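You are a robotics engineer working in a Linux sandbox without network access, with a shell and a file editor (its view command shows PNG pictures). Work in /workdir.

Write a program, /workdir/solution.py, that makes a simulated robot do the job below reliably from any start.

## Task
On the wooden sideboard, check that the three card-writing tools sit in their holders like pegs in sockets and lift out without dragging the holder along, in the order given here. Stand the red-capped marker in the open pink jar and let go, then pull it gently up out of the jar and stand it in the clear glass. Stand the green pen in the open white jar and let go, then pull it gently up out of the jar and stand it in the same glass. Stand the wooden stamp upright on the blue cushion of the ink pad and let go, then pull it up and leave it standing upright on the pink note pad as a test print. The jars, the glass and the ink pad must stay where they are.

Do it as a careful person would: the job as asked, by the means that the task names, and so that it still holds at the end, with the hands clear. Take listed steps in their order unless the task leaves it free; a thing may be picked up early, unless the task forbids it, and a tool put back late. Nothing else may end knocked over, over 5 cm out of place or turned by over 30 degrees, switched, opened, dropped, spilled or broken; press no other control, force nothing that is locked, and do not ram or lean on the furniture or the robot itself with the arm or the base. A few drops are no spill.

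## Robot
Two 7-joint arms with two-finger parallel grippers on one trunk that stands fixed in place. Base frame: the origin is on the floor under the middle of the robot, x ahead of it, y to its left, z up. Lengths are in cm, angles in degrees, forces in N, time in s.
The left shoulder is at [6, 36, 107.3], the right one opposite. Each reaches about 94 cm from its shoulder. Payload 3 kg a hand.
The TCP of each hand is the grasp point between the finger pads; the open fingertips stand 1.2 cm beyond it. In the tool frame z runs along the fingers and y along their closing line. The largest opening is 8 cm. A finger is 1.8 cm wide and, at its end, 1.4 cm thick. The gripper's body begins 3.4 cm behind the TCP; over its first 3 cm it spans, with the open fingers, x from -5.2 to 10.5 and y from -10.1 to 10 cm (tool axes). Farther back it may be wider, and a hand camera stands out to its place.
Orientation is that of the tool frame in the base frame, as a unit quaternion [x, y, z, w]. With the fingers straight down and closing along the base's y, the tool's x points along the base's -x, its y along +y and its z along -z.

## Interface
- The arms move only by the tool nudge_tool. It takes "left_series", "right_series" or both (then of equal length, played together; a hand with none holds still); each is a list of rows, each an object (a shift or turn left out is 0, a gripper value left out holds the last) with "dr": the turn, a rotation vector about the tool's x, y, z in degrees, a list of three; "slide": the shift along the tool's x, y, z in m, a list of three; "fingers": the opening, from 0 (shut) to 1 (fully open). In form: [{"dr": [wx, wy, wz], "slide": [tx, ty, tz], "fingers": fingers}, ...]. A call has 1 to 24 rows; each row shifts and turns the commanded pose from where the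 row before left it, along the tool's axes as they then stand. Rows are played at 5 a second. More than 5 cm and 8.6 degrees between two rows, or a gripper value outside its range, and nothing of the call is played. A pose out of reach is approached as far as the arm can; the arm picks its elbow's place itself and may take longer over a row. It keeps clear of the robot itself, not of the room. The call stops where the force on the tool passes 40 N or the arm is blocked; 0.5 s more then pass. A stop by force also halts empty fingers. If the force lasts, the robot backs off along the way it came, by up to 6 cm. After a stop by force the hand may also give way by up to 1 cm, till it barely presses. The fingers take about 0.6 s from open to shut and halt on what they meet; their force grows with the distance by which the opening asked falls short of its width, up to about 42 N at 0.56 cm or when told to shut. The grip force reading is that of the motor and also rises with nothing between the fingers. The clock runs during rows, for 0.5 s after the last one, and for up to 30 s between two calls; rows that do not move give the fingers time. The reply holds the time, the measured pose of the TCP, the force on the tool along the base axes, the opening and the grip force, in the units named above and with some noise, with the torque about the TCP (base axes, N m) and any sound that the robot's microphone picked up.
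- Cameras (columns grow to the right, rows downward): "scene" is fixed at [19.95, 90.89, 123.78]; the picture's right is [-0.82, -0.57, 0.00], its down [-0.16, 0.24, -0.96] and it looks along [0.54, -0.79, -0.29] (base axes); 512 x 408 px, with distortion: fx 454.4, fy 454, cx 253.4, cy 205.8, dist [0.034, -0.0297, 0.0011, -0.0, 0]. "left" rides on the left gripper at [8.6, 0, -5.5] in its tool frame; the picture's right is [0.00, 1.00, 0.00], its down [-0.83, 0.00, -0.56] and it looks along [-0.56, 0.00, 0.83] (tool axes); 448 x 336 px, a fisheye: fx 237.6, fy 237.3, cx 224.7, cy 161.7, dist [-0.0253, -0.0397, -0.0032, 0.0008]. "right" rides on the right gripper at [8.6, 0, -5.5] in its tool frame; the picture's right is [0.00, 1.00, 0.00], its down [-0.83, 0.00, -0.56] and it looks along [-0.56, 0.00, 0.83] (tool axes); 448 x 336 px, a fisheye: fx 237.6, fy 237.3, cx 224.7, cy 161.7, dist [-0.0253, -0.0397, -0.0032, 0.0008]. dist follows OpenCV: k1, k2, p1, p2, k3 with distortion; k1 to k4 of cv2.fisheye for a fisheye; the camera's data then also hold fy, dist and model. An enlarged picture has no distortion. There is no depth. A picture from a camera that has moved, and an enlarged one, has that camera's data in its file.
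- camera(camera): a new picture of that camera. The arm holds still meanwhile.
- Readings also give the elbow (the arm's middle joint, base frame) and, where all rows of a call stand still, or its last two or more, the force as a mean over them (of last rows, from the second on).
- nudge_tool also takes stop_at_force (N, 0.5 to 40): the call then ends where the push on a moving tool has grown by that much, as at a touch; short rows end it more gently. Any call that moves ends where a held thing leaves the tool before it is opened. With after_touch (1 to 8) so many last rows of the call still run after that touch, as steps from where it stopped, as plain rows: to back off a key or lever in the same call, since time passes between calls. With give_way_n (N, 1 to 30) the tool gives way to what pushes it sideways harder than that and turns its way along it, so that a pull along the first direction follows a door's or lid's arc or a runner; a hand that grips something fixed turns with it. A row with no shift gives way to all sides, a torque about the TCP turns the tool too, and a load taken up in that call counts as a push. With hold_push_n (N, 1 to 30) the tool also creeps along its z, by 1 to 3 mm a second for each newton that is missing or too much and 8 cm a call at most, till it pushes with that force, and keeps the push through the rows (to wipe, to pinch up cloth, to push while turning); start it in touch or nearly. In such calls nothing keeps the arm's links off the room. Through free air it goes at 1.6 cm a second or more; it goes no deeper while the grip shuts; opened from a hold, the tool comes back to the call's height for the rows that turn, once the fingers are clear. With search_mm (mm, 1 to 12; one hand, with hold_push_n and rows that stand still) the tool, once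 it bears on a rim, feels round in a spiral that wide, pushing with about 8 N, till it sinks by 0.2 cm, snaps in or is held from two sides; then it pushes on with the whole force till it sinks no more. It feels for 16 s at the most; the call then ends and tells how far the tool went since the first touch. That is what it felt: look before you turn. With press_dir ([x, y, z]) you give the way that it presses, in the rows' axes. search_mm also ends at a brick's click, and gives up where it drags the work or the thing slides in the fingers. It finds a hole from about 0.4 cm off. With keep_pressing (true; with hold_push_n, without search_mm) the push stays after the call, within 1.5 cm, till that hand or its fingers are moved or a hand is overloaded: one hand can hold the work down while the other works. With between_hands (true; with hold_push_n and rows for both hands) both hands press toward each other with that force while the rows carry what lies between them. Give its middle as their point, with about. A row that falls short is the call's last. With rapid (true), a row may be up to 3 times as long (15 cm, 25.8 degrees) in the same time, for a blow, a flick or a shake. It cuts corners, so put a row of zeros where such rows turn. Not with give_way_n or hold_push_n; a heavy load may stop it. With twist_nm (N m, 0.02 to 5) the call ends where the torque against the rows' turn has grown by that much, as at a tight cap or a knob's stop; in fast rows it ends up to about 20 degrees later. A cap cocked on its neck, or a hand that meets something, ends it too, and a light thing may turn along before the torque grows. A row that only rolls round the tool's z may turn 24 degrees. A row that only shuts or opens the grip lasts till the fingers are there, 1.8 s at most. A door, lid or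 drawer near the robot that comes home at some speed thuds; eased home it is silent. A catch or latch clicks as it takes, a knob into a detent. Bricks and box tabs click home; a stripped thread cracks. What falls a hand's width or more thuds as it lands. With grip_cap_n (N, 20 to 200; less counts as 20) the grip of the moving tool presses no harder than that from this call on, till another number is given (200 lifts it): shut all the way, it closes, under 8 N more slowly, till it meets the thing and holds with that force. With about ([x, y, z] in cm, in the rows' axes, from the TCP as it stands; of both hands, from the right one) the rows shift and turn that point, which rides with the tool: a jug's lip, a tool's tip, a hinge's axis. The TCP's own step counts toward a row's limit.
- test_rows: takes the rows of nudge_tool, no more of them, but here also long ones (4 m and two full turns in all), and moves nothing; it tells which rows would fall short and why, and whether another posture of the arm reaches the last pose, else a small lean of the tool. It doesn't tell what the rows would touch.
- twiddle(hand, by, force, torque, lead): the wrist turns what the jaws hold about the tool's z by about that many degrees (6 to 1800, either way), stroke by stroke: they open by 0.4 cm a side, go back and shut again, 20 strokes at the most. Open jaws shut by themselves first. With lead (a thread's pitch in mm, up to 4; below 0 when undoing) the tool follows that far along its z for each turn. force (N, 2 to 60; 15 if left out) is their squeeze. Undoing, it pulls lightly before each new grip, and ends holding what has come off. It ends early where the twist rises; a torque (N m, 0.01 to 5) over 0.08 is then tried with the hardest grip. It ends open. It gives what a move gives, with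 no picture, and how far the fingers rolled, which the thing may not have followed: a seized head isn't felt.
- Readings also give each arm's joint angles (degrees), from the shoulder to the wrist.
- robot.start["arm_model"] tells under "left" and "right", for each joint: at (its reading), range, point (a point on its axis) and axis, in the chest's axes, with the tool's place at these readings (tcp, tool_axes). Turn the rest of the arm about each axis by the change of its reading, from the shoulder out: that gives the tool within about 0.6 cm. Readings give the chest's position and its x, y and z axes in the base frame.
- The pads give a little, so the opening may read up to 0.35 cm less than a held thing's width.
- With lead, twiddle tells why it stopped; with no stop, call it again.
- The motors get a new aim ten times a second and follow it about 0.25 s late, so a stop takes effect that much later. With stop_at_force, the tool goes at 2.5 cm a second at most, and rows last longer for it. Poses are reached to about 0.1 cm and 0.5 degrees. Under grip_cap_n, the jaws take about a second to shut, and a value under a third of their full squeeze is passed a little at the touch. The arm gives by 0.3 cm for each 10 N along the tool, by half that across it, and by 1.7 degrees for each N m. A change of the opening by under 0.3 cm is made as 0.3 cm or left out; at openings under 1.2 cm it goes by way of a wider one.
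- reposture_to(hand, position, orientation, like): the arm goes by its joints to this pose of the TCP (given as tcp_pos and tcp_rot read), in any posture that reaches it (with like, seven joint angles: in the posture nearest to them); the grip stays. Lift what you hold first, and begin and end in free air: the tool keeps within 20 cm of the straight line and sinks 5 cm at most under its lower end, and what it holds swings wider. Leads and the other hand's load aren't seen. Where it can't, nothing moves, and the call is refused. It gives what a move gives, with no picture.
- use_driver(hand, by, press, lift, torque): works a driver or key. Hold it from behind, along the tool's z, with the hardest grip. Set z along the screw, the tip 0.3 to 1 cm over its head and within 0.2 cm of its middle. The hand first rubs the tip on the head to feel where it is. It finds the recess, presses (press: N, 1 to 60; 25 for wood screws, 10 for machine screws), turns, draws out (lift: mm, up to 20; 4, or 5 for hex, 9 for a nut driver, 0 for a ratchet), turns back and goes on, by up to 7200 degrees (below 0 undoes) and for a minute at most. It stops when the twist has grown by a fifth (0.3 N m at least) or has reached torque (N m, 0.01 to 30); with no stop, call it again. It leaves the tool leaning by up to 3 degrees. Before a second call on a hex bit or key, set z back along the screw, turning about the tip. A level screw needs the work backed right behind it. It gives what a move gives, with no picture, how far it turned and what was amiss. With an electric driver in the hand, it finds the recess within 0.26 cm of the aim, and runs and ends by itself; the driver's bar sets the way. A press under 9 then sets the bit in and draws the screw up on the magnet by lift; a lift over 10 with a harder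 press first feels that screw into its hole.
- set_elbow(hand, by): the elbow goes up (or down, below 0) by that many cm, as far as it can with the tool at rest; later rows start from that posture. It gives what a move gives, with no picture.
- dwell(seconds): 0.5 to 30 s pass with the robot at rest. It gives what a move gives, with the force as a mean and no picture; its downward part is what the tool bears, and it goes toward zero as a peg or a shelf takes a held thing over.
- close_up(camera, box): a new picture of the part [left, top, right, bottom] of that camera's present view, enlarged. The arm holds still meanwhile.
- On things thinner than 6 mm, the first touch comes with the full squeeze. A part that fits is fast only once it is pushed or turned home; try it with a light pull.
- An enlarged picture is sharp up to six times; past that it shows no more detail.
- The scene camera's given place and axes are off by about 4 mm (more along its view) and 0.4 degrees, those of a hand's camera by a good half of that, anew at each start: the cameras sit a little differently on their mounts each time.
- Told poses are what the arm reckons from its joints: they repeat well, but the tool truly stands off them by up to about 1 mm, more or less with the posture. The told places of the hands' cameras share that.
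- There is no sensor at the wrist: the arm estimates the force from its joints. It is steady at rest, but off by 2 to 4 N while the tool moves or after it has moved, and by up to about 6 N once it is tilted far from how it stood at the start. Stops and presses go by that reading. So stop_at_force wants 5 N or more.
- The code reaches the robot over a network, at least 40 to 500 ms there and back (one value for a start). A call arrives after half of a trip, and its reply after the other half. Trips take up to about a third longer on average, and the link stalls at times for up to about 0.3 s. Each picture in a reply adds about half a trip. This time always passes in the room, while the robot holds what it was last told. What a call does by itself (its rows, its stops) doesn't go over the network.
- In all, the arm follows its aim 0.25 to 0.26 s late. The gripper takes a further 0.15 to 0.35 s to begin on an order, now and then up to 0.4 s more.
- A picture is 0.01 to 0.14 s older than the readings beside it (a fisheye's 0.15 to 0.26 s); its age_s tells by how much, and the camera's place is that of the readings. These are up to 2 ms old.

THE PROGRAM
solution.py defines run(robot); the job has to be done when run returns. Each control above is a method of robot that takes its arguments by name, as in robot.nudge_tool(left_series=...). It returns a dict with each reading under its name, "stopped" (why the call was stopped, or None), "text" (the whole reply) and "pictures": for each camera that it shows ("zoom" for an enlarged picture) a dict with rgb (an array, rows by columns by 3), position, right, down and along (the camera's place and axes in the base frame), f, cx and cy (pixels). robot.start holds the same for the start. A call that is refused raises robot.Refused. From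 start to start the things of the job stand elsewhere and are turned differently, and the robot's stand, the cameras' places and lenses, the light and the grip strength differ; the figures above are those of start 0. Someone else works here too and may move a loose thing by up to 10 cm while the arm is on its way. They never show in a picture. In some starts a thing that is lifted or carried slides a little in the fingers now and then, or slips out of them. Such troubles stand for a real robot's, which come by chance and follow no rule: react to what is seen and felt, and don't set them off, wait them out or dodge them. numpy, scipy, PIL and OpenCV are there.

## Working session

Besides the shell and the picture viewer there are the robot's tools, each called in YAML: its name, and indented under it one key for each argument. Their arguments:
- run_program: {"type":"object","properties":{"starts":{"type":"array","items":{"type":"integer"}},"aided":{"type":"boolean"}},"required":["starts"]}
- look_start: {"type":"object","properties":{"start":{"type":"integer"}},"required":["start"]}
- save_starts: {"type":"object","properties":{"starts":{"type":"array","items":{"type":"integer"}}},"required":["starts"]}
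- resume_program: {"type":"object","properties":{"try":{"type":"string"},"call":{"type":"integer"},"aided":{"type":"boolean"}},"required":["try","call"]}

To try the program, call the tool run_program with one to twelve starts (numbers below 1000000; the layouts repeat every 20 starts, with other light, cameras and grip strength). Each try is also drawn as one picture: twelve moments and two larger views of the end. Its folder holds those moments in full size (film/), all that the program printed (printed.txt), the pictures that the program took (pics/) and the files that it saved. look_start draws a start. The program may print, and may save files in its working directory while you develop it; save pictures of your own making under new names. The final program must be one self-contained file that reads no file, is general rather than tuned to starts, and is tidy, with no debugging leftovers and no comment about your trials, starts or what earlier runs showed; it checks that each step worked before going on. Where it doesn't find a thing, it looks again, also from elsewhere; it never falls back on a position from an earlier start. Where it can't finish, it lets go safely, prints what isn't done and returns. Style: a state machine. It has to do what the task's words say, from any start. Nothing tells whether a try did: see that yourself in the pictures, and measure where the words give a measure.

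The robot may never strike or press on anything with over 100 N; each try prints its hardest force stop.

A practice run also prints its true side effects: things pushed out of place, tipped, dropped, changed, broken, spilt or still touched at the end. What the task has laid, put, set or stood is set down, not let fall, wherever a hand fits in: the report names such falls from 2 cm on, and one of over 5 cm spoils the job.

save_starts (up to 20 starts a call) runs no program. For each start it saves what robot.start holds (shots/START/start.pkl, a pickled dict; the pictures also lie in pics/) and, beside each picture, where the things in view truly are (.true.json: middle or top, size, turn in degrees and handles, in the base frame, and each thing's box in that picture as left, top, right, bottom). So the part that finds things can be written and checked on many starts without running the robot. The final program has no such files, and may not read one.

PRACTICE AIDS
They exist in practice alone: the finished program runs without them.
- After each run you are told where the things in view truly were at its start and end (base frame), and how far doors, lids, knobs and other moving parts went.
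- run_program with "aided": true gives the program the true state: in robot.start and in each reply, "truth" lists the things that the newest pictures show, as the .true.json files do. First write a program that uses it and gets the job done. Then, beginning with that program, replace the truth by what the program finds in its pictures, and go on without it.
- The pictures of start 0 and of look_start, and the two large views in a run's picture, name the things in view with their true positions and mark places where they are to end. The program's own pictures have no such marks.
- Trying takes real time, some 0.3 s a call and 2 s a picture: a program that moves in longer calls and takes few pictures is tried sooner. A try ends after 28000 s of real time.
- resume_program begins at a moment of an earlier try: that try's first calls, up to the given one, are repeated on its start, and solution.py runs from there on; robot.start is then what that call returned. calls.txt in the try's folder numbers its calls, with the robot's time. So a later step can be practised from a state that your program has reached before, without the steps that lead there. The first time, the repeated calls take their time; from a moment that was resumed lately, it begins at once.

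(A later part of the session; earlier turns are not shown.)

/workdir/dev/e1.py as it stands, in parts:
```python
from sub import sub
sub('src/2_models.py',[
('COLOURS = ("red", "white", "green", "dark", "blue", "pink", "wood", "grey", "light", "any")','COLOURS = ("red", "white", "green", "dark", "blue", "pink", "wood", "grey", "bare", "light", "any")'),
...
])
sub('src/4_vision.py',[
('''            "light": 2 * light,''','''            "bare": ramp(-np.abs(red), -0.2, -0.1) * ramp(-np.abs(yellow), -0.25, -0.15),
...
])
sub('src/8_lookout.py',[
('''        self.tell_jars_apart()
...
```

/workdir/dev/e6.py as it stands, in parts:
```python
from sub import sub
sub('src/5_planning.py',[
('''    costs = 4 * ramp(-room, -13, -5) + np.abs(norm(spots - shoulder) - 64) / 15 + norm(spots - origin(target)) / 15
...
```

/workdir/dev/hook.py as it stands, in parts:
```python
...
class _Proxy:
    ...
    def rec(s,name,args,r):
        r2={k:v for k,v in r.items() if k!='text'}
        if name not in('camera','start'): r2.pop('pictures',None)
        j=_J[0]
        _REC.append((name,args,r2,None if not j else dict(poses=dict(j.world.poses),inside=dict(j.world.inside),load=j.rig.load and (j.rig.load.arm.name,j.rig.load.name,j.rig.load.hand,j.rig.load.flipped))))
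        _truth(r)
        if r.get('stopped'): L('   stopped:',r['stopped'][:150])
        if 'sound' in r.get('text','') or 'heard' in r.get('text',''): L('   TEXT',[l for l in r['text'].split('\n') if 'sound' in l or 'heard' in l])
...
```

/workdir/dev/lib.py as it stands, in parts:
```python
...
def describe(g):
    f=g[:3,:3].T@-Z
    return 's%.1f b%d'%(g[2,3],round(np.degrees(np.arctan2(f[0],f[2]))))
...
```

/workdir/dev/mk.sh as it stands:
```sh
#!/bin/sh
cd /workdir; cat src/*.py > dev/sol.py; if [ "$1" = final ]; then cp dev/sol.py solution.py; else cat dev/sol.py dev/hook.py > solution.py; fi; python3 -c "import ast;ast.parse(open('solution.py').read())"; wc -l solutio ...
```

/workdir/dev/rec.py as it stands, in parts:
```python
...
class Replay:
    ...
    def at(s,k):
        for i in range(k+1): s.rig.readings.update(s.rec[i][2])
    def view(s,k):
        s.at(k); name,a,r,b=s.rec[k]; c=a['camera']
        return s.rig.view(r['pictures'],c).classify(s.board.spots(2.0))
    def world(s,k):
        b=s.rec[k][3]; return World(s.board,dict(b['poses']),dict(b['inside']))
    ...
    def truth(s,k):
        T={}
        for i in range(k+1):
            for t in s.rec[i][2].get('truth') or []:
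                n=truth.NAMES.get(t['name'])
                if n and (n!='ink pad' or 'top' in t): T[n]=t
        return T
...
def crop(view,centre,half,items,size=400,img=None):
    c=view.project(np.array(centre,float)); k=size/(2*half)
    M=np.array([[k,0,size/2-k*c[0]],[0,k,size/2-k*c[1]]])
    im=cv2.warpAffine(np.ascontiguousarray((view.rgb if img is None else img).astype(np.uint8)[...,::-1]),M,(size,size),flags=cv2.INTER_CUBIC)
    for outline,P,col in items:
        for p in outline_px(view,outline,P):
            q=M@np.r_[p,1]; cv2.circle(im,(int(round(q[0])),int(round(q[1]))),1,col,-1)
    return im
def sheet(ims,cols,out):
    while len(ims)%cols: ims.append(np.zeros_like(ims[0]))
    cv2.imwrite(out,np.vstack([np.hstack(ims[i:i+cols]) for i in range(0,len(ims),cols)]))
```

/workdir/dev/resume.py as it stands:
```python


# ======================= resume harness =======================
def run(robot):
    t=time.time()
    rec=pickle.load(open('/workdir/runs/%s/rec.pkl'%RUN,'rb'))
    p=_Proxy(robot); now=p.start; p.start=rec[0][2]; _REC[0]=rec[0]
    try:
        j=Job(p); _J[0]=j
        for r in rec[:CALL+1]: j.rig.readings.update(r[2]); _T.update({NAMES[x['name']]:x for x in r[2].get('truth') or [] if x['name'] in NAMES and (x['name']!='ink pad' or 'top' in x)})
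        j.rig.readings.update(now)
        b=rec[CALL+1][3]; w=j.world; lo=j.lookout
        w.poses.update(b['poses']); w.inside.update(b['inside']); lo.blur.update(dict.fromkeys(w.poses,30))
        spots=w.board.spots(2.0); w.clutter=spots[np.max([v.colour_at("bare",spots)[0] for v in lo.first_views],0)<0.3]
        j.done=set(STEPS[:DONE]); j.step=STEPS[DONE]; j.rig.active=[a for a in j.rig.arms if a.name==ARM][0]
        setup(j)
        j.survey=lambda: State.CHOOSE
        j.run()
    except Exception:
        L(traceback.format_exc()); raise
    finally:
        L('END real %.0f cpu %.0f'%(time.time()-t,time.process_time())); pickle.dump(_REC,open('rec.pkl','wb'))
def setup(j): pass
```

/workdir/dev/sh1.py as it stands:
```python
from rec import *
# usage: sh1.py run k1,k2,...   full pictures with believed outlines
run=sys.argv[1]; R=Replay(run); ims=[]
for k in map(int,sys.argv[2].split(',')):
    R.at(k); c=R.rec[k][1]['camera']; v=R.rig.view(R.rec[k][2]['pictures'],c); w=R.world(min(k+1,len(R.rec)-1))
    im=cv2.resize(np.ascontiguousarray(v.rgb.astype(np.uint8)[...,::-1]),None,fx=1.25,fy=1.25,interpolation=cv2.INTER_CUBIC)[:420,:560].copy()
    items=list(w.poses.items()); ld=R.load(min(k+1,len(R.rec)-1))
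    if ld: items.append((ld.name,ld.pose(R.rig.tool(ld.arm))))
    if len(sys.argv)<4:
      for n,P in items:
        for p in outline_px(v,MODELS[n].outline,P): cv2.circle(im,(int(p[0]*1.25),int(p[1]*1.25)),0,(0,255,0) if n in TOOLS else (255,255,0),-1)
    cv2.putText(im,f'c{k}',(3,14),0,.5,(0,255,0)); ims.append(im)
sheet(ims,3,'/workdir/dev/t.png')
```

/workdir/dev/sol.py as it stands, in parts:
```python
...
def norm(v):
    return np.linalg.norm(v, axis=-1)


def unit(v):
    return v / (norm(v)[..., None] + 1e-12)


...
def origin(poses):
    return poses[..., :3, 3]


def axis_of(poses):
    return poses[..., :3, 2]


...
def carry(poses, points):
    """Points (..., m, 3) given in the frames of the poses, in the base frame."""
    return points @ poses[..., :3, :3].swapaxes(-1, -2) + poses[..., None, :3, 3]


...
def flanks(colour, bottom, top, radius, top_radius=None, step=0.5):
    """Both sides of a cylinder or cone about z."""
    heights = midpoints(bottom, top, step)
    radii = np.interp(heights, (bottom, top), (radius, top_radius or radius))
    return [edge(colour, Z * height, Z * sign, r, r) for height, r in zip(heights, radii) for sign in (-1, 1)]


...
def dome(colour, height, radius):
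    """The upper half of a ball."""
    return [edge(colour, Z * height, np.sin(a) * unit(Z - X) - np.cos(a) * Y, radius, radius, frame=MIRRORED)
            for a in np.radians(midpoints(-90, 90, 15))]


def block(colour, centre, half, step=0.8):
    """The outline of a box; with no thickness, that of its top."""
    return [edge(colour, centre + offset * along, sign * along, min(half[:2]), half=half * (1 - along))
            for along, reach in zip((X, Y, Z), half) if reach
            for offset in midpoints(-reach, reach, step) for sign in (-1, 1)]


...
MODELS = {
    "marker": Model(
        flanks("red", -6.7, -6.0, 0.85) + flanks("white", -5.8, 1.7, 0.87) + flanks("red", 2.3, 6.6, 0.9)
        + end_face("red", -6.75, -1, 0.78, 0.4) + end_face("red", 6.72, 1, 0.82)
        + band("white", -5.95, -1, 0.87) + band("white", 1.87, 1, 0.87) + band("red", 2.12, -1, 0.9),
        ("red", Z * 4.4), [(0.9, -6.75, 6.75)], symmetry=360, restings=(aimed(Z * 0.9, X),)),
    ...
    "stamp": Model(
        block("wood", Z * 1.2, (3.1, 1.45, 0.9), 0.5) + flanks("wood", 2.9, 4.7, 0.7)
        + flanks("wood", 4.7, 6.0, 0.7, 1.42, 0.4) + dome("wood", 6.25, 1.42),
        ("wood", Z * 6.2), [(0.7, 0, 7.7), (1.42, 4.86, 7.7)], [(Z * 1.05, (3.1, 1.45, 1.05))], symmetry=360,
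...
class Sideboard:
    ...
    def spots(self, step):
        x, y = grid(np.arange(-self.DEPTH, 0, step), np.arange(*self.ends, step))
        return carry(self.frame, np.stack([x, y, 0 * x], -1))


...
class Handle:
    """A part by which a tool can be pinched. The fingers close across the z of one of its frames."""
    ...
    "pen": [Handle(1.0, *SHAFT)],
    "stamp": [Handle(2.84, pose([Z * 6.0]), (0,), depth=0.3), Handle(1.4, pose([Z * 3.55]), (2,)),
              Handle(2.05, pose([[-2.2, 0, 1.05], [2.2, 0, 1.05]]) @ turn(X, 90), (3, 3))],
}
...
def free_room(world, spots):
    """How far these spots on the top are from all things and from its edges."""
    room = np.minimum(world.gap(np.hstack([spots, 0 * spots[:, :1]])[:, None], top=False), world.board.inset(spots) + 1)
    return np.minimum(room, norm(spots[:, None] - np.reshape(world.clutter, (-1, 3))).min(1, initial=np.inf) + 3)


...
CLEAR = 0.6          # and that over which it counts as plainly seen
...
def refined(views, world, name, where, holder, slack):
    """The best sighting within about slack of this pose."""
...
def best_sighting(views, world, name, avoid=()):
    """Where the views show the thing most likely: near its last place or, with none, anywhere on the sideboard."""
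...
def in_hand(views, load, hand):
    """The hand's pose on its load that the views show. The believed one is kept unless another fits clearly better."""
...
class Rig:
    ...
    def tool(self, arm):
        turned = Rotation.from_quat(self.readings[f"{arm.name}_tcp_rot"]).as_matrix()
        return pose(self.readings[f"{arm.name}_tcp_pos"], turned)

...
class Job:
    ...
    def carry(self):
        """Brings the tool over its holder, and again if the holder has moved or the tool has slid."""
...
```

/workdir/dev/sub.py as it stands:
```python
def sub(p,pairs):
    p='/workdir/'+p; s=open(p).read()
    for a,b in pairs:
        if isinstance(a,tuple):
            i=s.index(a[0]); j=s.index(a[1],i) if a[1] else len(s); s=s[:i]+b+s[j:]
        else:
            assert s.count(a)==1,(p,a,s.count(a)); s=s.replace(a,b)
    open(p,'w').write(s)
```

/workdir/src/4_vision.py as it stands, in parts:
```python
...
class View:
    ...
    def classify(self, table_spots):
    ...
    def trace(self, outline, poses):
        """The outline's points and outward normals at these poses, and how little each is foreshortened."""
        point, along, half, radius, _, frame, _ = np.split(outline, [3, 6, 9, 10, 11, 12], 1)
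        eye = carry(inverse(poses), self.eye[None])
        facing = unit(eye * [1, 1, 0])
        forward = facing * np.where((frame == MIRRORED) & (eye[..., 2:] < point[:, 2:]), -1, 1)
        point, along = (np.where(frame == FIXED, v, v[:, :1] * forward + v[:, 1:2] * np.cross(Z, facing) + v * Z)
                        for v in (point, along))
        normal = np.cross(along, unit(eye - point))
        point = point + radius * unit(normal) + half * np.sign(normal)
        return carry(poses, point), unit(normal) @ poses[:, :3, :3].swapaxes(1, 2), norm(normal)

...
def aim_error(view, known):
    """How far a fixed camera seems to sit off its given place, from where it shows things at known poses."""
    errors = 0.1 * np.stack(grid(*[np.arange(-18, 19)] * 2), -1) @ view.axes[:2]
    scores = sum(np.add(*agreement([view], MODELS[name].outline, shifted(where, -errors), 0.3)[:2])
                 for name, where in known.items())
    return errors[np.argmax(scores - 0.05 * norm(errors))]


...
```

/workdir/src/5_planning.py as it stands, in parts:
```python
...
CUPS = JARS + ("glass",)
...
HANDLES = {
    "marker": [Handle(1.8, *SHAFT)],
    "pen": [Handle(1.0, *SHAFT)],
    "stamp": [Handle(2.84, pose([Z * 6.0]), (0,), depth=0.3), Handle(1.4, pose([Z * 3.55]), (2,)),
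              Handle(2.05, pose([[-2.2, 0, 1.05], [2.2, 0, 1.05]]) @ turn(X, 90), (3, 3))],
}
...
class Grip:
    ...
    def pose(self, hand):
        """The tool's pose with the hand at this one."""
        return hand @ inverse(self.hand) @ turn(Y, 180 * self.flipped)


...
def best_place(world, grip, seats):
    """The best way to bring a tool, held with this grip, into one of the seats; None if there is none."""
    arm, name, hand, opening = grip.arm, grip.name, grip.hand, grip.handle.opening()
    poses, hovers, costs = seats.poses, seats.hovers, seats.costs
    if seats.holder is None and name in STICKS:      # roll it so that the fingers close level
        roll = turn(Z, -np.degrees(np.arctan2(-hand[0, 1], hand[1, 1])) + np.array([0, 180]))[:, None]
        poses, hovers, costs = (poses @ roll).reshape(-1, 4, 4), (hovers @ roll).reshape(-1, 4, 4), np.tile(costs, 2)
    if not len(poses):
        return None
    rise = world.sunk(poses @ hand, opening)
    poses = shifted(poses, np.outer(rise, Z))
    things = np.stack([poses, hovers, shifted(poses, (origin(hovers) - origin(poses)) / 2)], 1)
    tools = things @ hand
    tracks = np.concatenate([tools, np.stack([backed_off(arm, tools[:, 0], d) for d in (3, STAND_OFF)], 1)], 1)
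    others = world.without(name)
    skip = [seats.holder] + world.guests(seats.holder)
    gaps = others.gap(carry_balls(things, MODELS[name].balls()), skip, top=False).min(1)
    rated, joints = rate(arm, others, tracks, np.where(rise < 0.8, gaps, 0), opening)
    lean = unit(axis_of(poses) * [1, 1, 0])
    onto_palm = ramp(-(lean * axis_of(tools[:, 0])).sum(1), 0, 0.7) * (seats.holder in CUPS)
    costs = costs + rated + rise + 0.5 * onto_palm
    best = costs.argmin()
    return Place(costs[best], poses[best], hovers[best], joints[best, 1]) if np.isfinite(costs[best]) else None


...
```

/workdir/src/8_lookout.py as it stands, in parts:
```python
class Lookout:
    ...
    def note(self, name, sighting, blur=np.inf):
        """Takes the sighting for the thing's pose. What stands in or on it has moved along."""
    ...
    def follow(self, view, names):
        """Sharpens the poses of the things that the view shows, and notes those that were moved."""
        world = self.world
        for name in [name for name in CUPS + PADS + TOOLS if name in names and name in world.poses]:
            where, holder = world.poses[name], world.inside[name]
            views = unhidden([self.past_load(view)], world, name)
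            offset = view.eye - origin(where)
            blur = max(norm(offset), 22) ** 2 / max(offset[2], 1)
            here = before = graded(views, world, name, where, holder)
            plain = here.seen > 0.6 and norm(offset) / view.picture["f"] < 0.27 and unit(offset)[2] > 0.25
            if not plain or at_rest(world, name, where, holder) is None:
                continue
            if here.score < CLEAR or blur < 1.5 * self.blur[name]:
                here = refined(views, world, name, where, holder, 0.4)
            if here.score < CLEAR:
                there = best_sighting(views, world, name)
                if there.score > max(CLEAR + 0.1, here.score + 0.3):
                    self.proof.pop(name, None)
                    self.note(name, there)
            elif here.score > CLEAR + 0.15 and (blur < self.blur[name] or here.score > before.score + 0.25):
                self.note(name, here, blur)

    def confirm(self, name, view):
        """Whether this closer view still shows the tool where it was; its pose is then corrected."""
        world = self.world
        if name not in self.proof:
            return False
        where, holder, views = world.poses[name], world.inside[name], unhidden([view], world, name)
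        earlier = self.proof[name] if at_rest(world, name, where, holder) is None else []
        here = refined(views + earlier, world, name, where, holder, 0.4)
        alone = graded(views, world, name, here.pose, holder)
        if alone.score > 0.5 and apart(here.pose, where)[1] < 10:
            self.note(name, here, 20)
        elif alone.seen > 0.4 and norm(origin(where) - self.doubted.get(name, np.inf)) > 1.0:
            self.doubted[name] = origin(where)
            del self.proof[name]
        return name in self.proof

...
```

```bash
cd /workdir && dev/lg 011_start5 0 40; dev/lg 011_start5 66 100
```

```text
 328.1 c0 CHOOSE ('stamp', 'note pad') cpu 2
 330.8 c2 note stamp score 0.85 seen 0.9 blur inf err [0.4 0.1 0.1] dyaw -1 tilt 89/89
 330.8 c2 note note pad score 1.26 seen 1.0 blur inf err [0.3 0.1 0. ] dyaw 0
 330.8 c2 note note pad score 1.26 seen 1.0 blur 34 err [0.3 0.1 0. ] dyaw 0
 330.8 c2 measured note pad True
 334.2 c4 note ink pad score 0.80 seen 1.0 blur 34 err [ 0.2 -0.3 0. ] dyaw 0
 334.2 c4 note stamp score 1.12 seen 1.0 blur inf err [0.6 0.5 0.1] dyaw 0 tilt 89/89
 334.2 c4 note stamp score 1.12 seen 1.0 blur 34 err [0.6 0.5 0.1] dyaw 0 tilt 89/89
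 334.2 c4 measured stamp True
 334.2 c4 pick left s3.6 b75 w 1.4 cost 3.7 open 3.6 flip 0
 334.2 c4 APPROACH ('stamp', 'note pad') cpu 17
 353.2 c8 note ink pad score 0.78 seen 1.0 blur 29 err [-0.3 -0.8 0. ] dyaw 0
 353.2 c8 note stamp score 1.03 seen 1.0 blur 20 err [0.3 0.2 0.1] dyaw 0 tilt 89/89
 353.2 c8 GRASP ('stamp', 'note pad') cpu 17
 361.3 c11 width 1.84 force 24.0 plan err [0.2 0.2 0.2] dyaw 1 tilt 89/89
 361.3 c11 LIFT ('stamp', 'note pad') cpu 17
 365.5 c14 in hand w 1.46 s3.6 b75 err [-0.1 -0.1 0.3] dya | NEW s1.9 b80 err [0.9 1.3 0.1] dyaw 0
 365.5 c14 note pink jar score 0.86 seen 1.0 blur 203 err [0.2 1.7 0. ]
 365.5 c14 note white jar score 1.03 seen 0.9 blur 159 err [0.4 1.3 0. ]
 365.5 c14 note ink pad score 1.07 seen 1.0 blur 211 err [0.4 0.8 0. ] dyaw 0
 365.5 c14 CARRY ('stamp', 'note pad') cpu 19
 373.6 c18 in hand w 1.46 s1.9 b80 err [-1.2 -0.7 0.2] dya | NEW s2.7 b93 err [-0.5 -0.5 0.6] dya
 373.6 c18 note note pad score 1.26 seen 1.0 blur 31 err [0.4 0.1 0. ] dyaw 0
 373.6 c18 note pink jar score 0.89 seen 1.0 blur 197 err [0.2 1.7 0. ]
 373.6 c18 note white jar score 1.04 seen 0.9 blur 155 err [0.4 1.3 0. ]
 373.6 c18 note ink pad score 1.10 seen 1.0 blur 206 err [0.4 0.8 0. ] dyaw 1
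 373.6 c18 place 11.8 None CARRY
 373.6 c18 CARRY ('stamp', 'note pad') cpu 22
 377.7 c21 in hand w 1.46 s2.7 b93 err [-0.4 -0.4 0.7] dya | NEW s3.6 b98 err [ 0.4 -0.1 1.2] dya
 377.7 c21 note pink jar score 0.90 seen 1.0 blur 197 err [0.2 1.7 0. ]
 377.7 c21 note white jar score 1.06 seen 0.9 blur 155 err [0.4 1.3 0. ]
 377.7 c21 note ink pad score 1.07 seen 1.0 blur 206 err [0.3 0.8 0. ] dyaw 1
 377.7 c21 place 11.9 None CARRY
 377.7 c21 CARRY ('stamp', 'note pad') cpu 24
 377.7 c21 !!! SETBACK CARRY there is no place for the stamp
 377.7 c21 RECOVER ('stamp', 'note pad') cpu 24
 382.3 c24 in hand w 1.46 s3.6 b98 err [ 0.3 -0.1 1.2] dya kept
 382.3 c24 note ink pad score 1.09 seen 1.0 blur 206 err [0.3 0.9 0. ] dyaw 1
 382.3 c24 CARRY ('stamp', 'note pad') cpu 26
 386.9 c26 note note pad score 1.13 seen 0.8 blur inf err [0.3 0.1 0. ] dyaw 0
 386.9 c26 note note pad score 1.13 seen 0.8 blur 34 err [0.3 0.1 0. ] dyaw 0
 386.9 c26 measured note pad True
 386.9 c26 !!! SETBACK CARRY there is no place for the stamp
 386.9 c26 RECOVER ('stamp', 'note pad') cpu 27
 388.1 c29 in hand w 1.44 s3.6 b98 err [ 0.5 -0.6 1.1] dya kept
 388.1 c29 note note pad score 1.14 seen 0.8 blur 25 err [0.3 0.1 0. ] dyaw 0
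 388.1 c29 note ink pad score 1.07 seen 1.0 blur 206 err [0.4 0.8 0. ] dyaw 0
 388.1 c29 CARRY ('stamp', 'note pad') cpu 29
 391.7 c31 note note pad score 1.14 seen 0.8 blur inf err [0.4 0.1 0. ] dyaw 0
 391.7 c31 note note pad score 1.14 seen 0.8 blur 34 err [0.4 0.1 0. ] dyaw 0
 391.7 c31 measured note pad True
 391.7 c31 !!! SETBACK CARRY there is no place for the stamp
 391.7 c31 RECOVER ('stamp', 'note pad') cpu 30
 393.1 c34 in hand w 1.44 s3.6 b98 err [ 0.6 -0.5 1.1] dya | NEW s3.2 b97 err [ 0.3 -0.8 0.9] dya
 393.1 c34 note note pad score 1.03 seen 1.0 blur 25 err [0.4 0.1 0. ] dyaw 0
 393.1 c34 CARRY ('stamp', 'note pad') cpu 32
 396.7 c36 note note pad score 1.11 seen 0.9 blur inf err [0.3 0.1 0. ] dyaw 0
 396.7 c36 note note pad score 1.11 seen 0.9 blur 34 err [0.3 0.1 0. ] dyaw 0
 396.7 c36 measured note pad True
 396.7 c36 !!! SETBACK CARRY there is no place for the stamp
 396.7 c36 RECOVER ('stamp', 'note pad') cpu 33
 398.2 c39 in hand w 1.44 s3.2 b97 err [ 0.3 -0.9 0.9] dya kept
 398.2 c39 note note pad score 1.03 seen 1.0 blur 25 err [0.3 0.1 0. ] dyaw 0
 398.2 c39 CARRY ('stamp', 'note pad') cpu 35
 424.9 c66 in hand w 1.44 s3.2 b97 err [ 0.3 -0.8 0.9] dya kept
 424.9 c66 CARRY ('stamp', 'note pad') cpu 52
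 424.9 c66 !!! SETBACK CARRY there is no place for the stamp
 424.9 c66 RECOVER ('stamp', 'note pad') cpu 52
 428.1 c69 in hand w 1.44 s3.2 b97 err [ 0.2 -0.8 0.9] dya kept
 428.1 c69 CARRY ('stamp', 'note pad') cpu 54
 428.1 c69 !!! SETBACK CARRY there is no place for the stamp
 428.1 c69 RECOVER ('stamp', 'note pad') cpu 54
 431.1 c72 in hand w 1.44 s3.2 b97 err [ 0.3 -0.8 0.9] dya kept
 431.1 c72 CARRY ('stamp', 'note pad') cpu 56
 431.1 c72 !!! SETBACK CARRY there is no place for the stamp
 431.1 c72 RECOVER ('stamp', 'note pad') cpu 56
 434.2 c75 in hand w 1.44 s3.2 b97 err [ 0.3 -0.8 0.9] dya kept
 434.2 c75 CARRY ('stamp', 'note pad') cpu 58
 434.2 c75 !!! SETBACK CARRY there is no place for the stamp
 434.2 c75 ABANDON ('stamp', 'note pad') cpu 58
 451.2 c79 stopped: row 11 (left hand): the force on the tool changed by as much as was asked
 459.9 c81 FINISH ('stamp', 'note pad') cpu 58
 467.0 c84 END real 267 cpu 58
```

View /workdir/runs/011_start5/film.png

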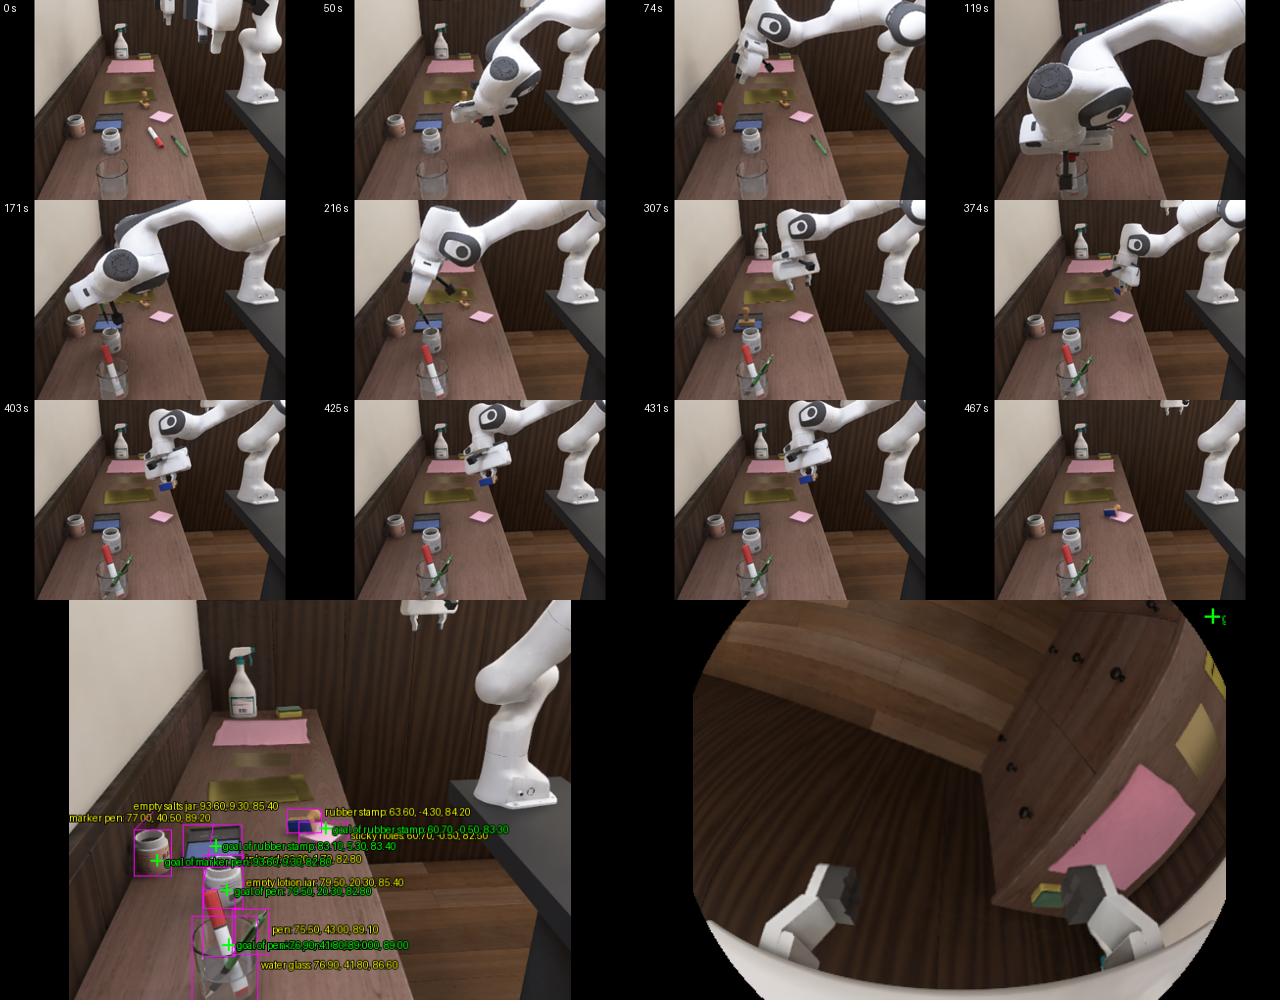

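```bash
cd /workdir/dev && export OMP_NUM_THREADS=1 && python3 sh1.py 011_start5 8,13,14,17,20,23
```

```text
(no output)
```

View /workdir/dev/t.png

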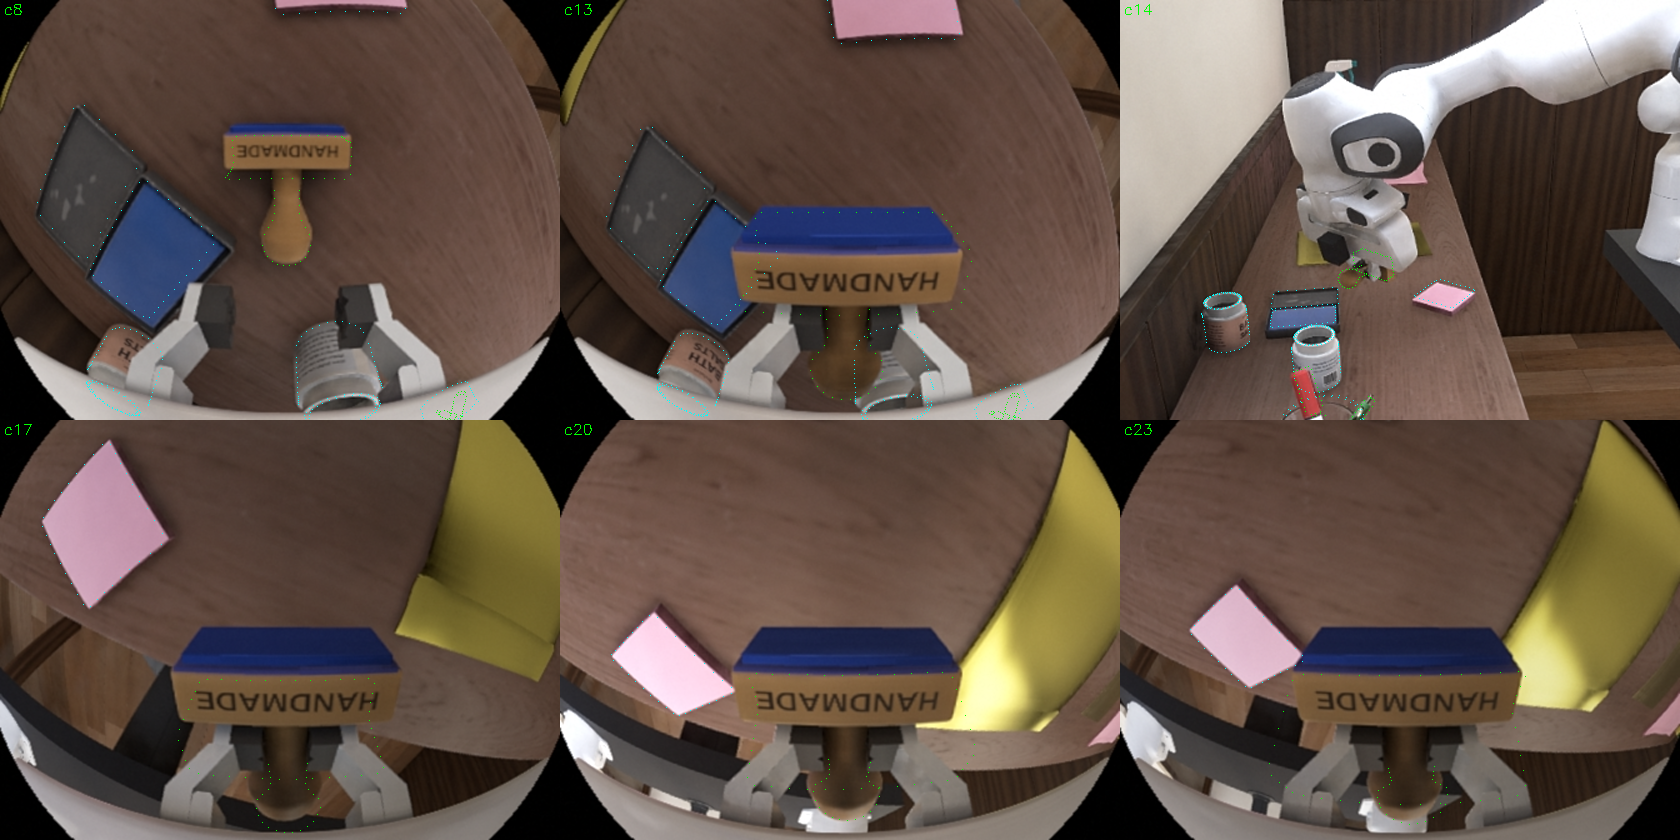

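```bash
cd /workdir/dev && export OMP_NUM_THREADS=1 && cat > e7.py <<'E'
from sub import sub
sub('src/4_vision.py',[
('''        point = point + radius * unit(normal) + half * np.sign(normal)
''','''        corner = half * np.sign(normal)
        underside = (corner[..., 2:] < 0) & (eye[..., 2:] < 0)      # a box's colour doesn't go on under it
        point = point + radius * unit(normal) + np.where(underside, corner * [-1, -1, 1], corner)
'''),
])
sub('src/8_lookout.py',[
(('            if here.score < CLEAR or blur < 1.5','    def confirm'),'''            as_good = blur < 1.5 * self.blur[name]
            if here.score < CLEAR or as_good:
                here = refined(views, world, name, where, holder, 0.4)
            if here.score < CLEAR:
                there = best_sighting(views, world, name)
                if there.score > max(CLEAR + 0.1, here.score + 0.3):
                    self.proof.pop(name, None)
                    self.note(name, there)
            elif here.score > CLEAR + 0.15 and (blur < self.blur[name] or as_good and here.score > before.score + 0.25):
                self.note(name, here, blur)

'''),
])
sub('src/5_planning.py',[('np.where(rise < 0.8, gaps, 0), opening)','np.where(rise < (0.8 if seats.holder else 1.5), gaps, 0), opening)')])
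sub('dev/resume.py',[("        j.done=set","        j.rig.camera_errors['scene']=aim_error(lo.first_views[0],{c:w.poses[c] for c in CUPS})\n        j.done=set")])
E
python3 e7.py; cat > h2.py <<'E'
from rec import *
np.set_printoptions(precision=1,suppress=True,linewidth=200)
R=Replay('011_start5'); w=R.world(4)
R.rig.camera_errors['scene']=aim_error(R.rig.view(R.start['pictures'],'scene').classify(R.board.spots(2.0)),{c:w.poses[c] for c in CUPS}); print(R.rig.camera_errors)
v=R.view(8); w=R.world(9); s=refined([v],w,'stamp',w.poses['stamp'],None,0.4); T=R.truth(8)['stamp']
print(s.score,carry(s.pose,np.array([[0,0,3.85]]))[0]-T['centre'])
ims=[crop(v,origin(s.pose)+3*axis_of(s.pose),70,[(MODELS['stamp'].outline,s.pose,(0,255,0))])]
load=R.load(12); load.handle=HANDLES['stamp'][1]
for k in (13,17,20,23):
    vs=[R.view(k),R.view(k+1)]; hand=R.rig.tool(load.arm); T=R.truth(k+1)['stamp']
    before=load.pose(hand); load.hand=in_hand(vs,load,hand); P=load.pose(hand)
    print(k,describe(load.hand),load.hand[:3,3],carry(before,np.array([[0,0,3.85]]))[0]-T['centre'],carry(P,np.array([[0,0,3.85]]))[0]-T['centre'],T['tilt'],np.degrees(np.arccos(P[2,2])).round())
    ims.append(crop(vs[0],origin(P)+3*axis_of(P),130,[(MODELS['stamp'].outline,P,(0,255,0))]))
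sheet(ims,5,'t.png')
for k in range(75,82): print(k,R.rec[k][0],R.rec[k][2]['left_tcp_pos'],R.rec[k][2].get('stopped'))
E
python3 h2.py
```

```text
{'scene': array([-0.5, -0.2,  0.6]), 'right': array([-0.2, -0.1,  0.2]), 'left': array([-0.1, -0.1,  0.3])}
1.0838723558303216 [ 0.  -0.   0.1]
13 s3.6 b75 [-0.   0.3  3.6] [-0.1 -0.1  0.3] [-0.1 -0.1  0.3] 89 90.0
17 s3.6 b72 [-0.1  0.6  3.6] [0.2 0.1 0.3] [0.1 0.1 0.1] 84 82.0
20 s3.4 b73 [-0.   1.   3.4] [ 0.1  0.1 -0. ] [-0.2 -0.1 -0.3] 71 70.0
23 s3.4 b73 [-0.   1.   3.4] [-0.2 -0.1 -0.3] [-0.2 -0.1 -0.3] 71 70.0Traceback (most recent call last):
  File "/workdir/dev/h2.py", line 15, in <module>
    for k in range(75,82): print(k,R.rec[k][0],R.rec[k][2]['left_tcp_pos'],R.rec[k][2].get('stopped'))
                                               ~~~~~~~~~~~^^^^^^^^^^^^^^^^
KeyError: 'left_tcp_pos'
```

View /workdir/dev/t.png

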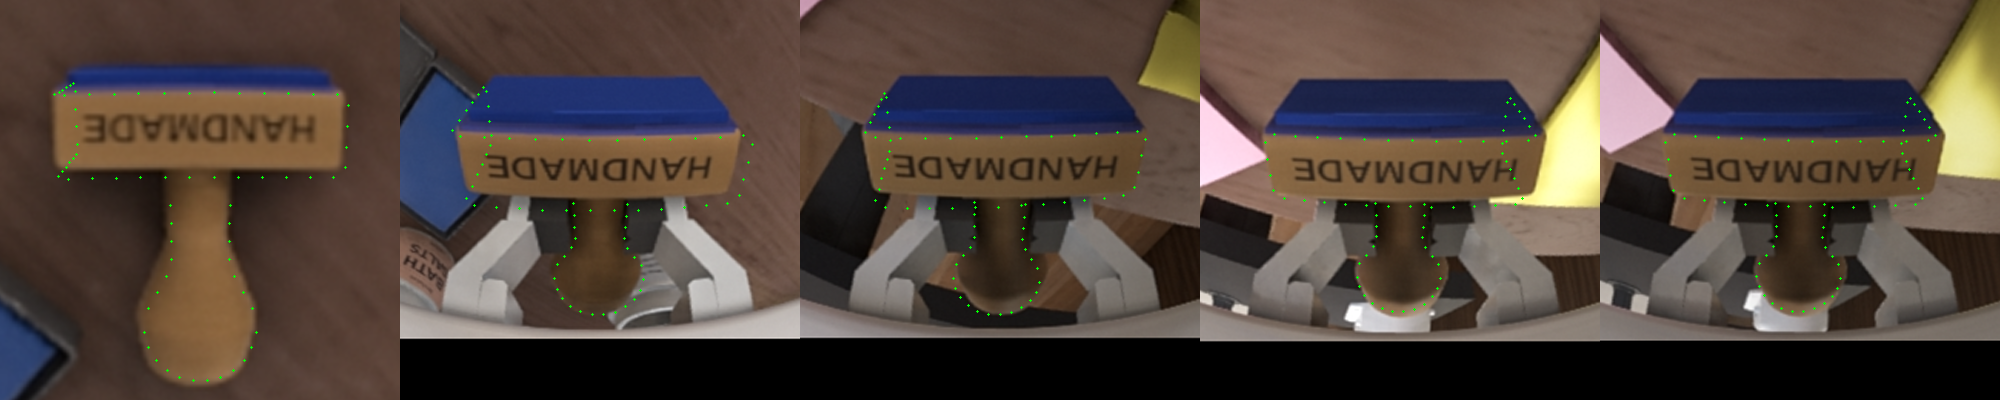

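```bash
cd /workdir/dev && export OMP_NUM_THREADS=1 && cat > e8.py <<'E'
from sub import sub
sub('src/4_vision.py',[('corner * [-1, -1, 1]','corner * [1, -1, 1]')])
sub('src/2_models.py',[('''        block("wood", Z * 1.2, (3.1, 1.45, 0.9), 0.5) + flanks("wood", 2.9, 4.7, 0.7)
        + flanks("wood", 4.7, 6.0, 0.7, 1.42, 0.4) + dome("wood", 6.25, 1.42),''','''        block("wood", Z * 1.17, (3.1, 1.45, 0.85), 0.5) + flanks("wood", 2.9, 4.1, 0.74)
        + flanks("wood", 4.1, 6.0, 0.74, 1.42, 0.4) + dome("wood", 6.25, 1.42),''')])
sub('src/5_planning.py',[('Handle(1.4, pose([Z * 3.55])','Handle(1.6, pose([Z * 3.55])'),('Handle(2.05, pose(','Handle(1.95, pose(')])
E
python3 e8.py; sed -i "s/R.rec\[k\]\[2\]\['left_tcp_pos'\]/R.rec[k][2].get('left_tcp_pos')/" h2.py; python3 h2.py; ./mk.sh; cat sol.py hook.py resume.py > ../solution.py; cat >> ../solution.py <<'E'
RUN,CALL,DONE,ARM='009_start5',175,5,'left'
E
```

```text
{'scene': array([-0.5, -0.2,  0.6]), 'right': array([-0.2, -0.1,  0.2]), 'left': array([-0.1, -0.1,  0.3])}
1.0997928596181845 [ 0.  -0.   0.1]
13 s3.6 b75 [-0.   0.3  3.6] [-0.1 -0.1  0.3] [-0.1 -0.1  0.3] 89 90.0
17 s3.6 b75 [-0.   0.3  3.6] [0.2 0.1 0.3] [0.2 0.1 0.3] 84 85.0
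20 s3.1 b54 [-0.1  0.2  3.1] [0.3 0.2 0.2] [-0.2 -0.   0.7] 71 52.0
23 s3.1 b54 [-0.1  0.2  3.1] [-0.2 -0.1  0.7] [-0.2 -0.1  0.7] 71 52.0
75 camera None None
76 nudge_tool [63.8, -4.19, 102.03] None
77 nudge_tool [63.91, -4.24, 94.84] None
78 nudge_tool [64.03, -4.2, 87.69] None
79 nudge_tool [64.07, -4.23, 84.96] stopped in row 11 (left hand): the force on the tool changed by as much as was asked; the commanded pose now lies on the row's line, as far along as the tool got
80 nudge_tool [64.07, -4.23, 84.96] None
81 nudge_tool [64.4, -5.98, 91.49] None
1896 solution.py
```

resume_program:
  try: "009_start5"
  call: 175
  aided: true

```text
start 5: the program ran to its end; ended at 460 s after 66 calls; force stops 0; side effects: none; picture: runs/012_start5/film.png
truly, at the start (base frame, cm): marker pen middle [64.6, 15.3, 82.9], turned 107.0 degrees; empty salts jar middle [93.6, 9.3, 85.4], turned -95.0 degrees; water glass middle [76.9, 41.8, 86.6], turned -16.0 degrees; pen middle [56.6, 20.1, 82.5], turned -74.0 degrees; empty lotion jar middle [79.6, 20.3, 85.4], turned 109.0 degrees; rubber stamp middle [67.6, -12.6, 85.8], turned -65.0 degrees; ink pad top [82.3, 5.5, 83.4], turned -180.0 degrees; sticky notes middle [60.7, -0.5, 82.5], turned 143.0 degrees; ink pad middle [82.3, 1.9, 82.8], turned -180.0 degrees; narrow bubble mailer middle [75.4, -27.0, 82.3]
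truly, at the end (base frame, cm): marker pen middle [77.0, 40.5, 89.2], turned -59.0 degrees; empty salts jar middle [93.6, 9.3, 85.4], turned -95.0 degrees; water glass middle [76.9, 41.8, 86.6], turned -16.0 degrees; pen middle [75.5, 43.0, 89.1], turned 11.0 degrees; empty lotion jar middle [79.5, 20.3, 85.4], turned 109.0 degrees; rubber stamp middle [61.1, -0.3, 86.8], turned 141.0 degrees; ink pad top [83.1, 5.3, 83.4], turned -176.0 degrees; sticky notes middle [60.7, -0.5, 82.5], turned 143.0 degrees; ink pad middle [83.3, 1.7, 82.8], turned -176.0 degrees
truly, parts that move: sideboard door turns from 0 (shut) to 108 (open) degrees: 0 at the start, 0 to 0 on the way, 0 at the end; top middle sideboard drawer slides from 0 (shut) to 328 (open) mm: 0 at the start, 0 to 0 on the way, 0 at the end; top left sideboard drawer slides from 0 (shut) to 328 (open) mm: 0 at the start, 0 to 0 on the way, 0 at the end
The stamp stands on the note pad.
```

```bash
cd /workdir && dev/lg 012_start5 0 100
```

```text
 328.1 c0 CHOOSE ('stamp', 'note pad') cpu 2
 331.2 c2 note stamp score 1.12 seen 0.9 blur inf err [0.5 0.3 0.1] dyaw 0 tilt 89/89
 331.2 c2 note note pad score 1.26 seen 1.0 blur inf err [0.3 0.2 0. ] dyaw 0
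 331.2 c2 note note pad score 1.26 seen 1.0 blur 34 err [0.3 0.2 0. ] dyaw 0
 331.2 c2 measured note pad True
 334.2 c4 note stamp score 1.15 seen 1.0 blur inf err [0.4 0.5 0.1] dyaw 0 tilt 89/89
 334.2 c4 note stamp score 1.15 seen 1.0 blur 34 err [0.4 0.5 0.1] dyaw 0 tilt 89/89
 334.2 c4 measured stamp True
 334.2 c4 pick left s3.6 b75 w 1.6 cost 4.7 open 2.8 flip 0
 334.2 c4 APPROACH ('stamp', 'note pad') cpu 11
 348.5 c8 note ink pad score 0.77 seen 0.9 blur 29 err [-0.4 0. 0. ] dyaw 0
 348.5 c8 note stamp score 1.11 seen 1.0 blur 20 err [ 0. -0. 0.1] dyaw 0 tilt 89/89
 348.5 c8 GRASP ('stamp', 'note pad') cpu 12
 356.6 c11 width 1.64 force 23.2 plan err [-0. 0. 0.1] dyaw 0 tilt 89/89
 356.6 c11 LIFT ('stamp', 'note pad') cpu 12
 360.8 c14 in hand w 1.52 s3.6 b75 err [-0.1 -0.1 0.2] dya kept
 360.8 c14 CARRY ('stamp', 'note pad') cpu 13
 368.0 c18 in hand w 1.52 s3.6 b75 err [0.1 0.1 0.1] dyaw 0 kept
 368.0 c18 note note pad score 1.26 seen 1.0 blur 30 err [0.4 0.1 0. ] dyaw 0
 368.0 c18 place 12.0 None SET_DOWN
 368.0 c18 SET_DOWN ('stamp', 'note pad') cpu 15
 373.6 c21 stopped: row 12 (left hand): the force on the tool changed by as much as was asked
 377.7 c24 seated err [0.2 0.1 0.2] dyaw 0 tilt 89/89 vs seat [-0.1 0.1 0.2] [82.0, 85.1]
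 377.7 c24 LET_GO ('stamp', 'note pad') cpu 15
 380.3 c25 note stamp score 0.00 seen 0.0 blur inf err [0.1 0.2 0.3] dyaw 0 tilt 89/89
 384.1 c26 CHECK ('stamp', 'note pad') cpu 15
 385.5 c28 note note pad score 1.25 seen 1.0 blur 29 err [0.5 0.1 0. ] dyaw 0
 385.5 c28 note stamp score 0.98 seen 1.0 blur inf err [0.3 0.1 0.1] dyaw 0 tilt 89/89
 385.5 c28 note stamp score 0.98 seen 1.0 blur 34 err [0.3 0.1 0.1] dyaw 0 tilt 89/89
 385.5 c28 measured stamp True
 385.5 c28 CHOOSE ('stamp', 'note pad') cpu 17
 385.5 c28 pick left s5.8 b52 w 2.8 cost 0.4 open 6.0 flip 0
 385.5 c28 APPROACH ('stamp', 'note pad') cpu 17
 391.1 c31 note stamp score 1.01 seen 1.0 blur 20 err [ 0.3 -0.1 0.1] dyaw 0 tilt 89/89
 391.1 c31 GRASP ('stamp', 'note pad') cpu 17
 399.4 c34 width 2.76 force 23.6 plan err [ 0.2 -0.1 0.1] dyaw -2 tilt 90/89
 399.4 c34 LIFT ('stamp', 'note pad') cpu 17
 403.6 c37 in hand w 2.76 s5.8 b52 err [ 0.2 -0. -0. ] dya kept
 403.6 c37 CARRY ('stamp', 'note pad') cpu 19
 410.0 c42 in hand w 2.76 s5.8 b52 err [ 0.1 -0. -0.1] dya | NEW s5.9 b53 err [-0.1 -0.4 -0.2] dya
 410.0 c42 place 0.5 note pad SET_DOWN
 410.0 c42 SET_DOWN ('stamp', 'note pad') cpu 21
 414.2 c45 stopped: row 13 (left hand): the force on the tool changed by as much as was asked
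 418.7 c48 seated err [-0.1 -0.3 -0.2] dyaw 2 tilt 0/3 vs seat [ 0. -0.1 -0.1] [83.0, 90.9]
 418.7 c48 LET_GO ('stamp', 'note pad') cpu 21
 421.4 c49 note stamp in note pad score 0.00 seen 0.0 blur inf err [ 0.1 -0.2 -0. ] dyaw 2 tilt 0/0
 425.2 c50 CHECK ('stamp', 'note pad') cpu 21
 426.8 c52 note stamp in note pad score 0.81 seen 1.0 blur inf err [ 0.1 -0.2 0. ] dyaw 0 tilt 0/0
 432.0 c54 note stamp in note pad score 0.97 seen 2.0 blur inf err [ 0.2 -0. 0. ] dyaw 0 tilt 0/0
 432.0 c54 note stamp in note pad score 0.97 seen 2.0 blur 34 err [ 0.2 -0. 0. ] dyaw 0 tilt 0/0
 432.0 c54 measured stamp True
 432.0 c54 CHOOSE ('stamp', 'note pad') cpu 26
 432.0 c54 REVIEW ('stamp', 'note pad') cpu 26
 437.8 c56 note marker in glass score 1.14 seen 1.0 blur inf err [ 0.2 -0.1 0.1] yaw -72/-59 slope 60/56
 444.4 c59 note marker in glass score 1.14 seen 2.0 blur inf err [ 0.3 0.1 -0.3] yaw -59/-59 slope 55/56
 444.4 c59 note marker in glass score 1.14 seen 2.0 blur 34 err [ 0.3 0.1 -0.3] yaw -59/-59 slope 55/56
 444.4 c59 measured marker True
 447.8 c61 note pen in glass score 0.87 seen 1.0 blur inf err [0. 0.4 0. ] yaw 4/11 slope -57/104
 454.0 c64 note pen in glass score 0.93 seen 2.0 blur inf err [ 0.1 0.1 -0.3] yaw 10/11 slope -55/104
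 454.0 c64 note pen in glass score 0.93 seen 2.0 blur 34 err [ 0.1 0. -0.4] yaw 10/11 slope -55/104
 454.0 c64 measured pen True
 454.0 c64 CHOOSE ('stamp', 'note pad') cpu 34
 454.0 c64 FINISH ('stamp', 'note pad') cpu 34
 460.2 c66 END real 236 cpu 34
```

```bash
cd /workdir/dev && export OMP_NUM_THREADS=1 && cat > d3.py <<'E'
from rec import *
np.set_printoptions(precision=1,suppress=True,linewidth=200)
R=Replay('011_start5'); R.at(75); w=R.world(76); load=R.load(76); hand=R.rig.tool(load.arm)
spots=w.board.spots(2.0); vs=[R.rig.view(R.start['pictures'],c) for c in ('scene','left','right')]
print(origin(hand),origin(load.pose(hand)),list(w.poses))
ways=spots-origin(load.pose(hand)); room=free_room(w,spots); i=np.argmin(norm(ways)+10*np.maximum(10-room,0)); print(spots[i],room[i],ways[i])
print(R.rec[76][1]['left_series'][0],len(R.rec[76][1]['left_series']))
E
python3 d3.py
```

```text
[ 57.8   1.7 102. ] [ 60.1   3.2 103.7] ['pink jar', 'white jar', 'glass', 'ink pad', 'note pad', 'marker', 'pen']
[66.6 13.  82. ] 10.17907550564124 [  6.5   9.8 -21.7]
{'slide': [-8.13630850922209e-05, 0.008806727981882857, -0.003971397897251591], 'dr': [0.0, 0.0, 0.0]} 21
```

```bash
cd /workdir && dev/mk.sh
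```

```text
1896 solution.py
```

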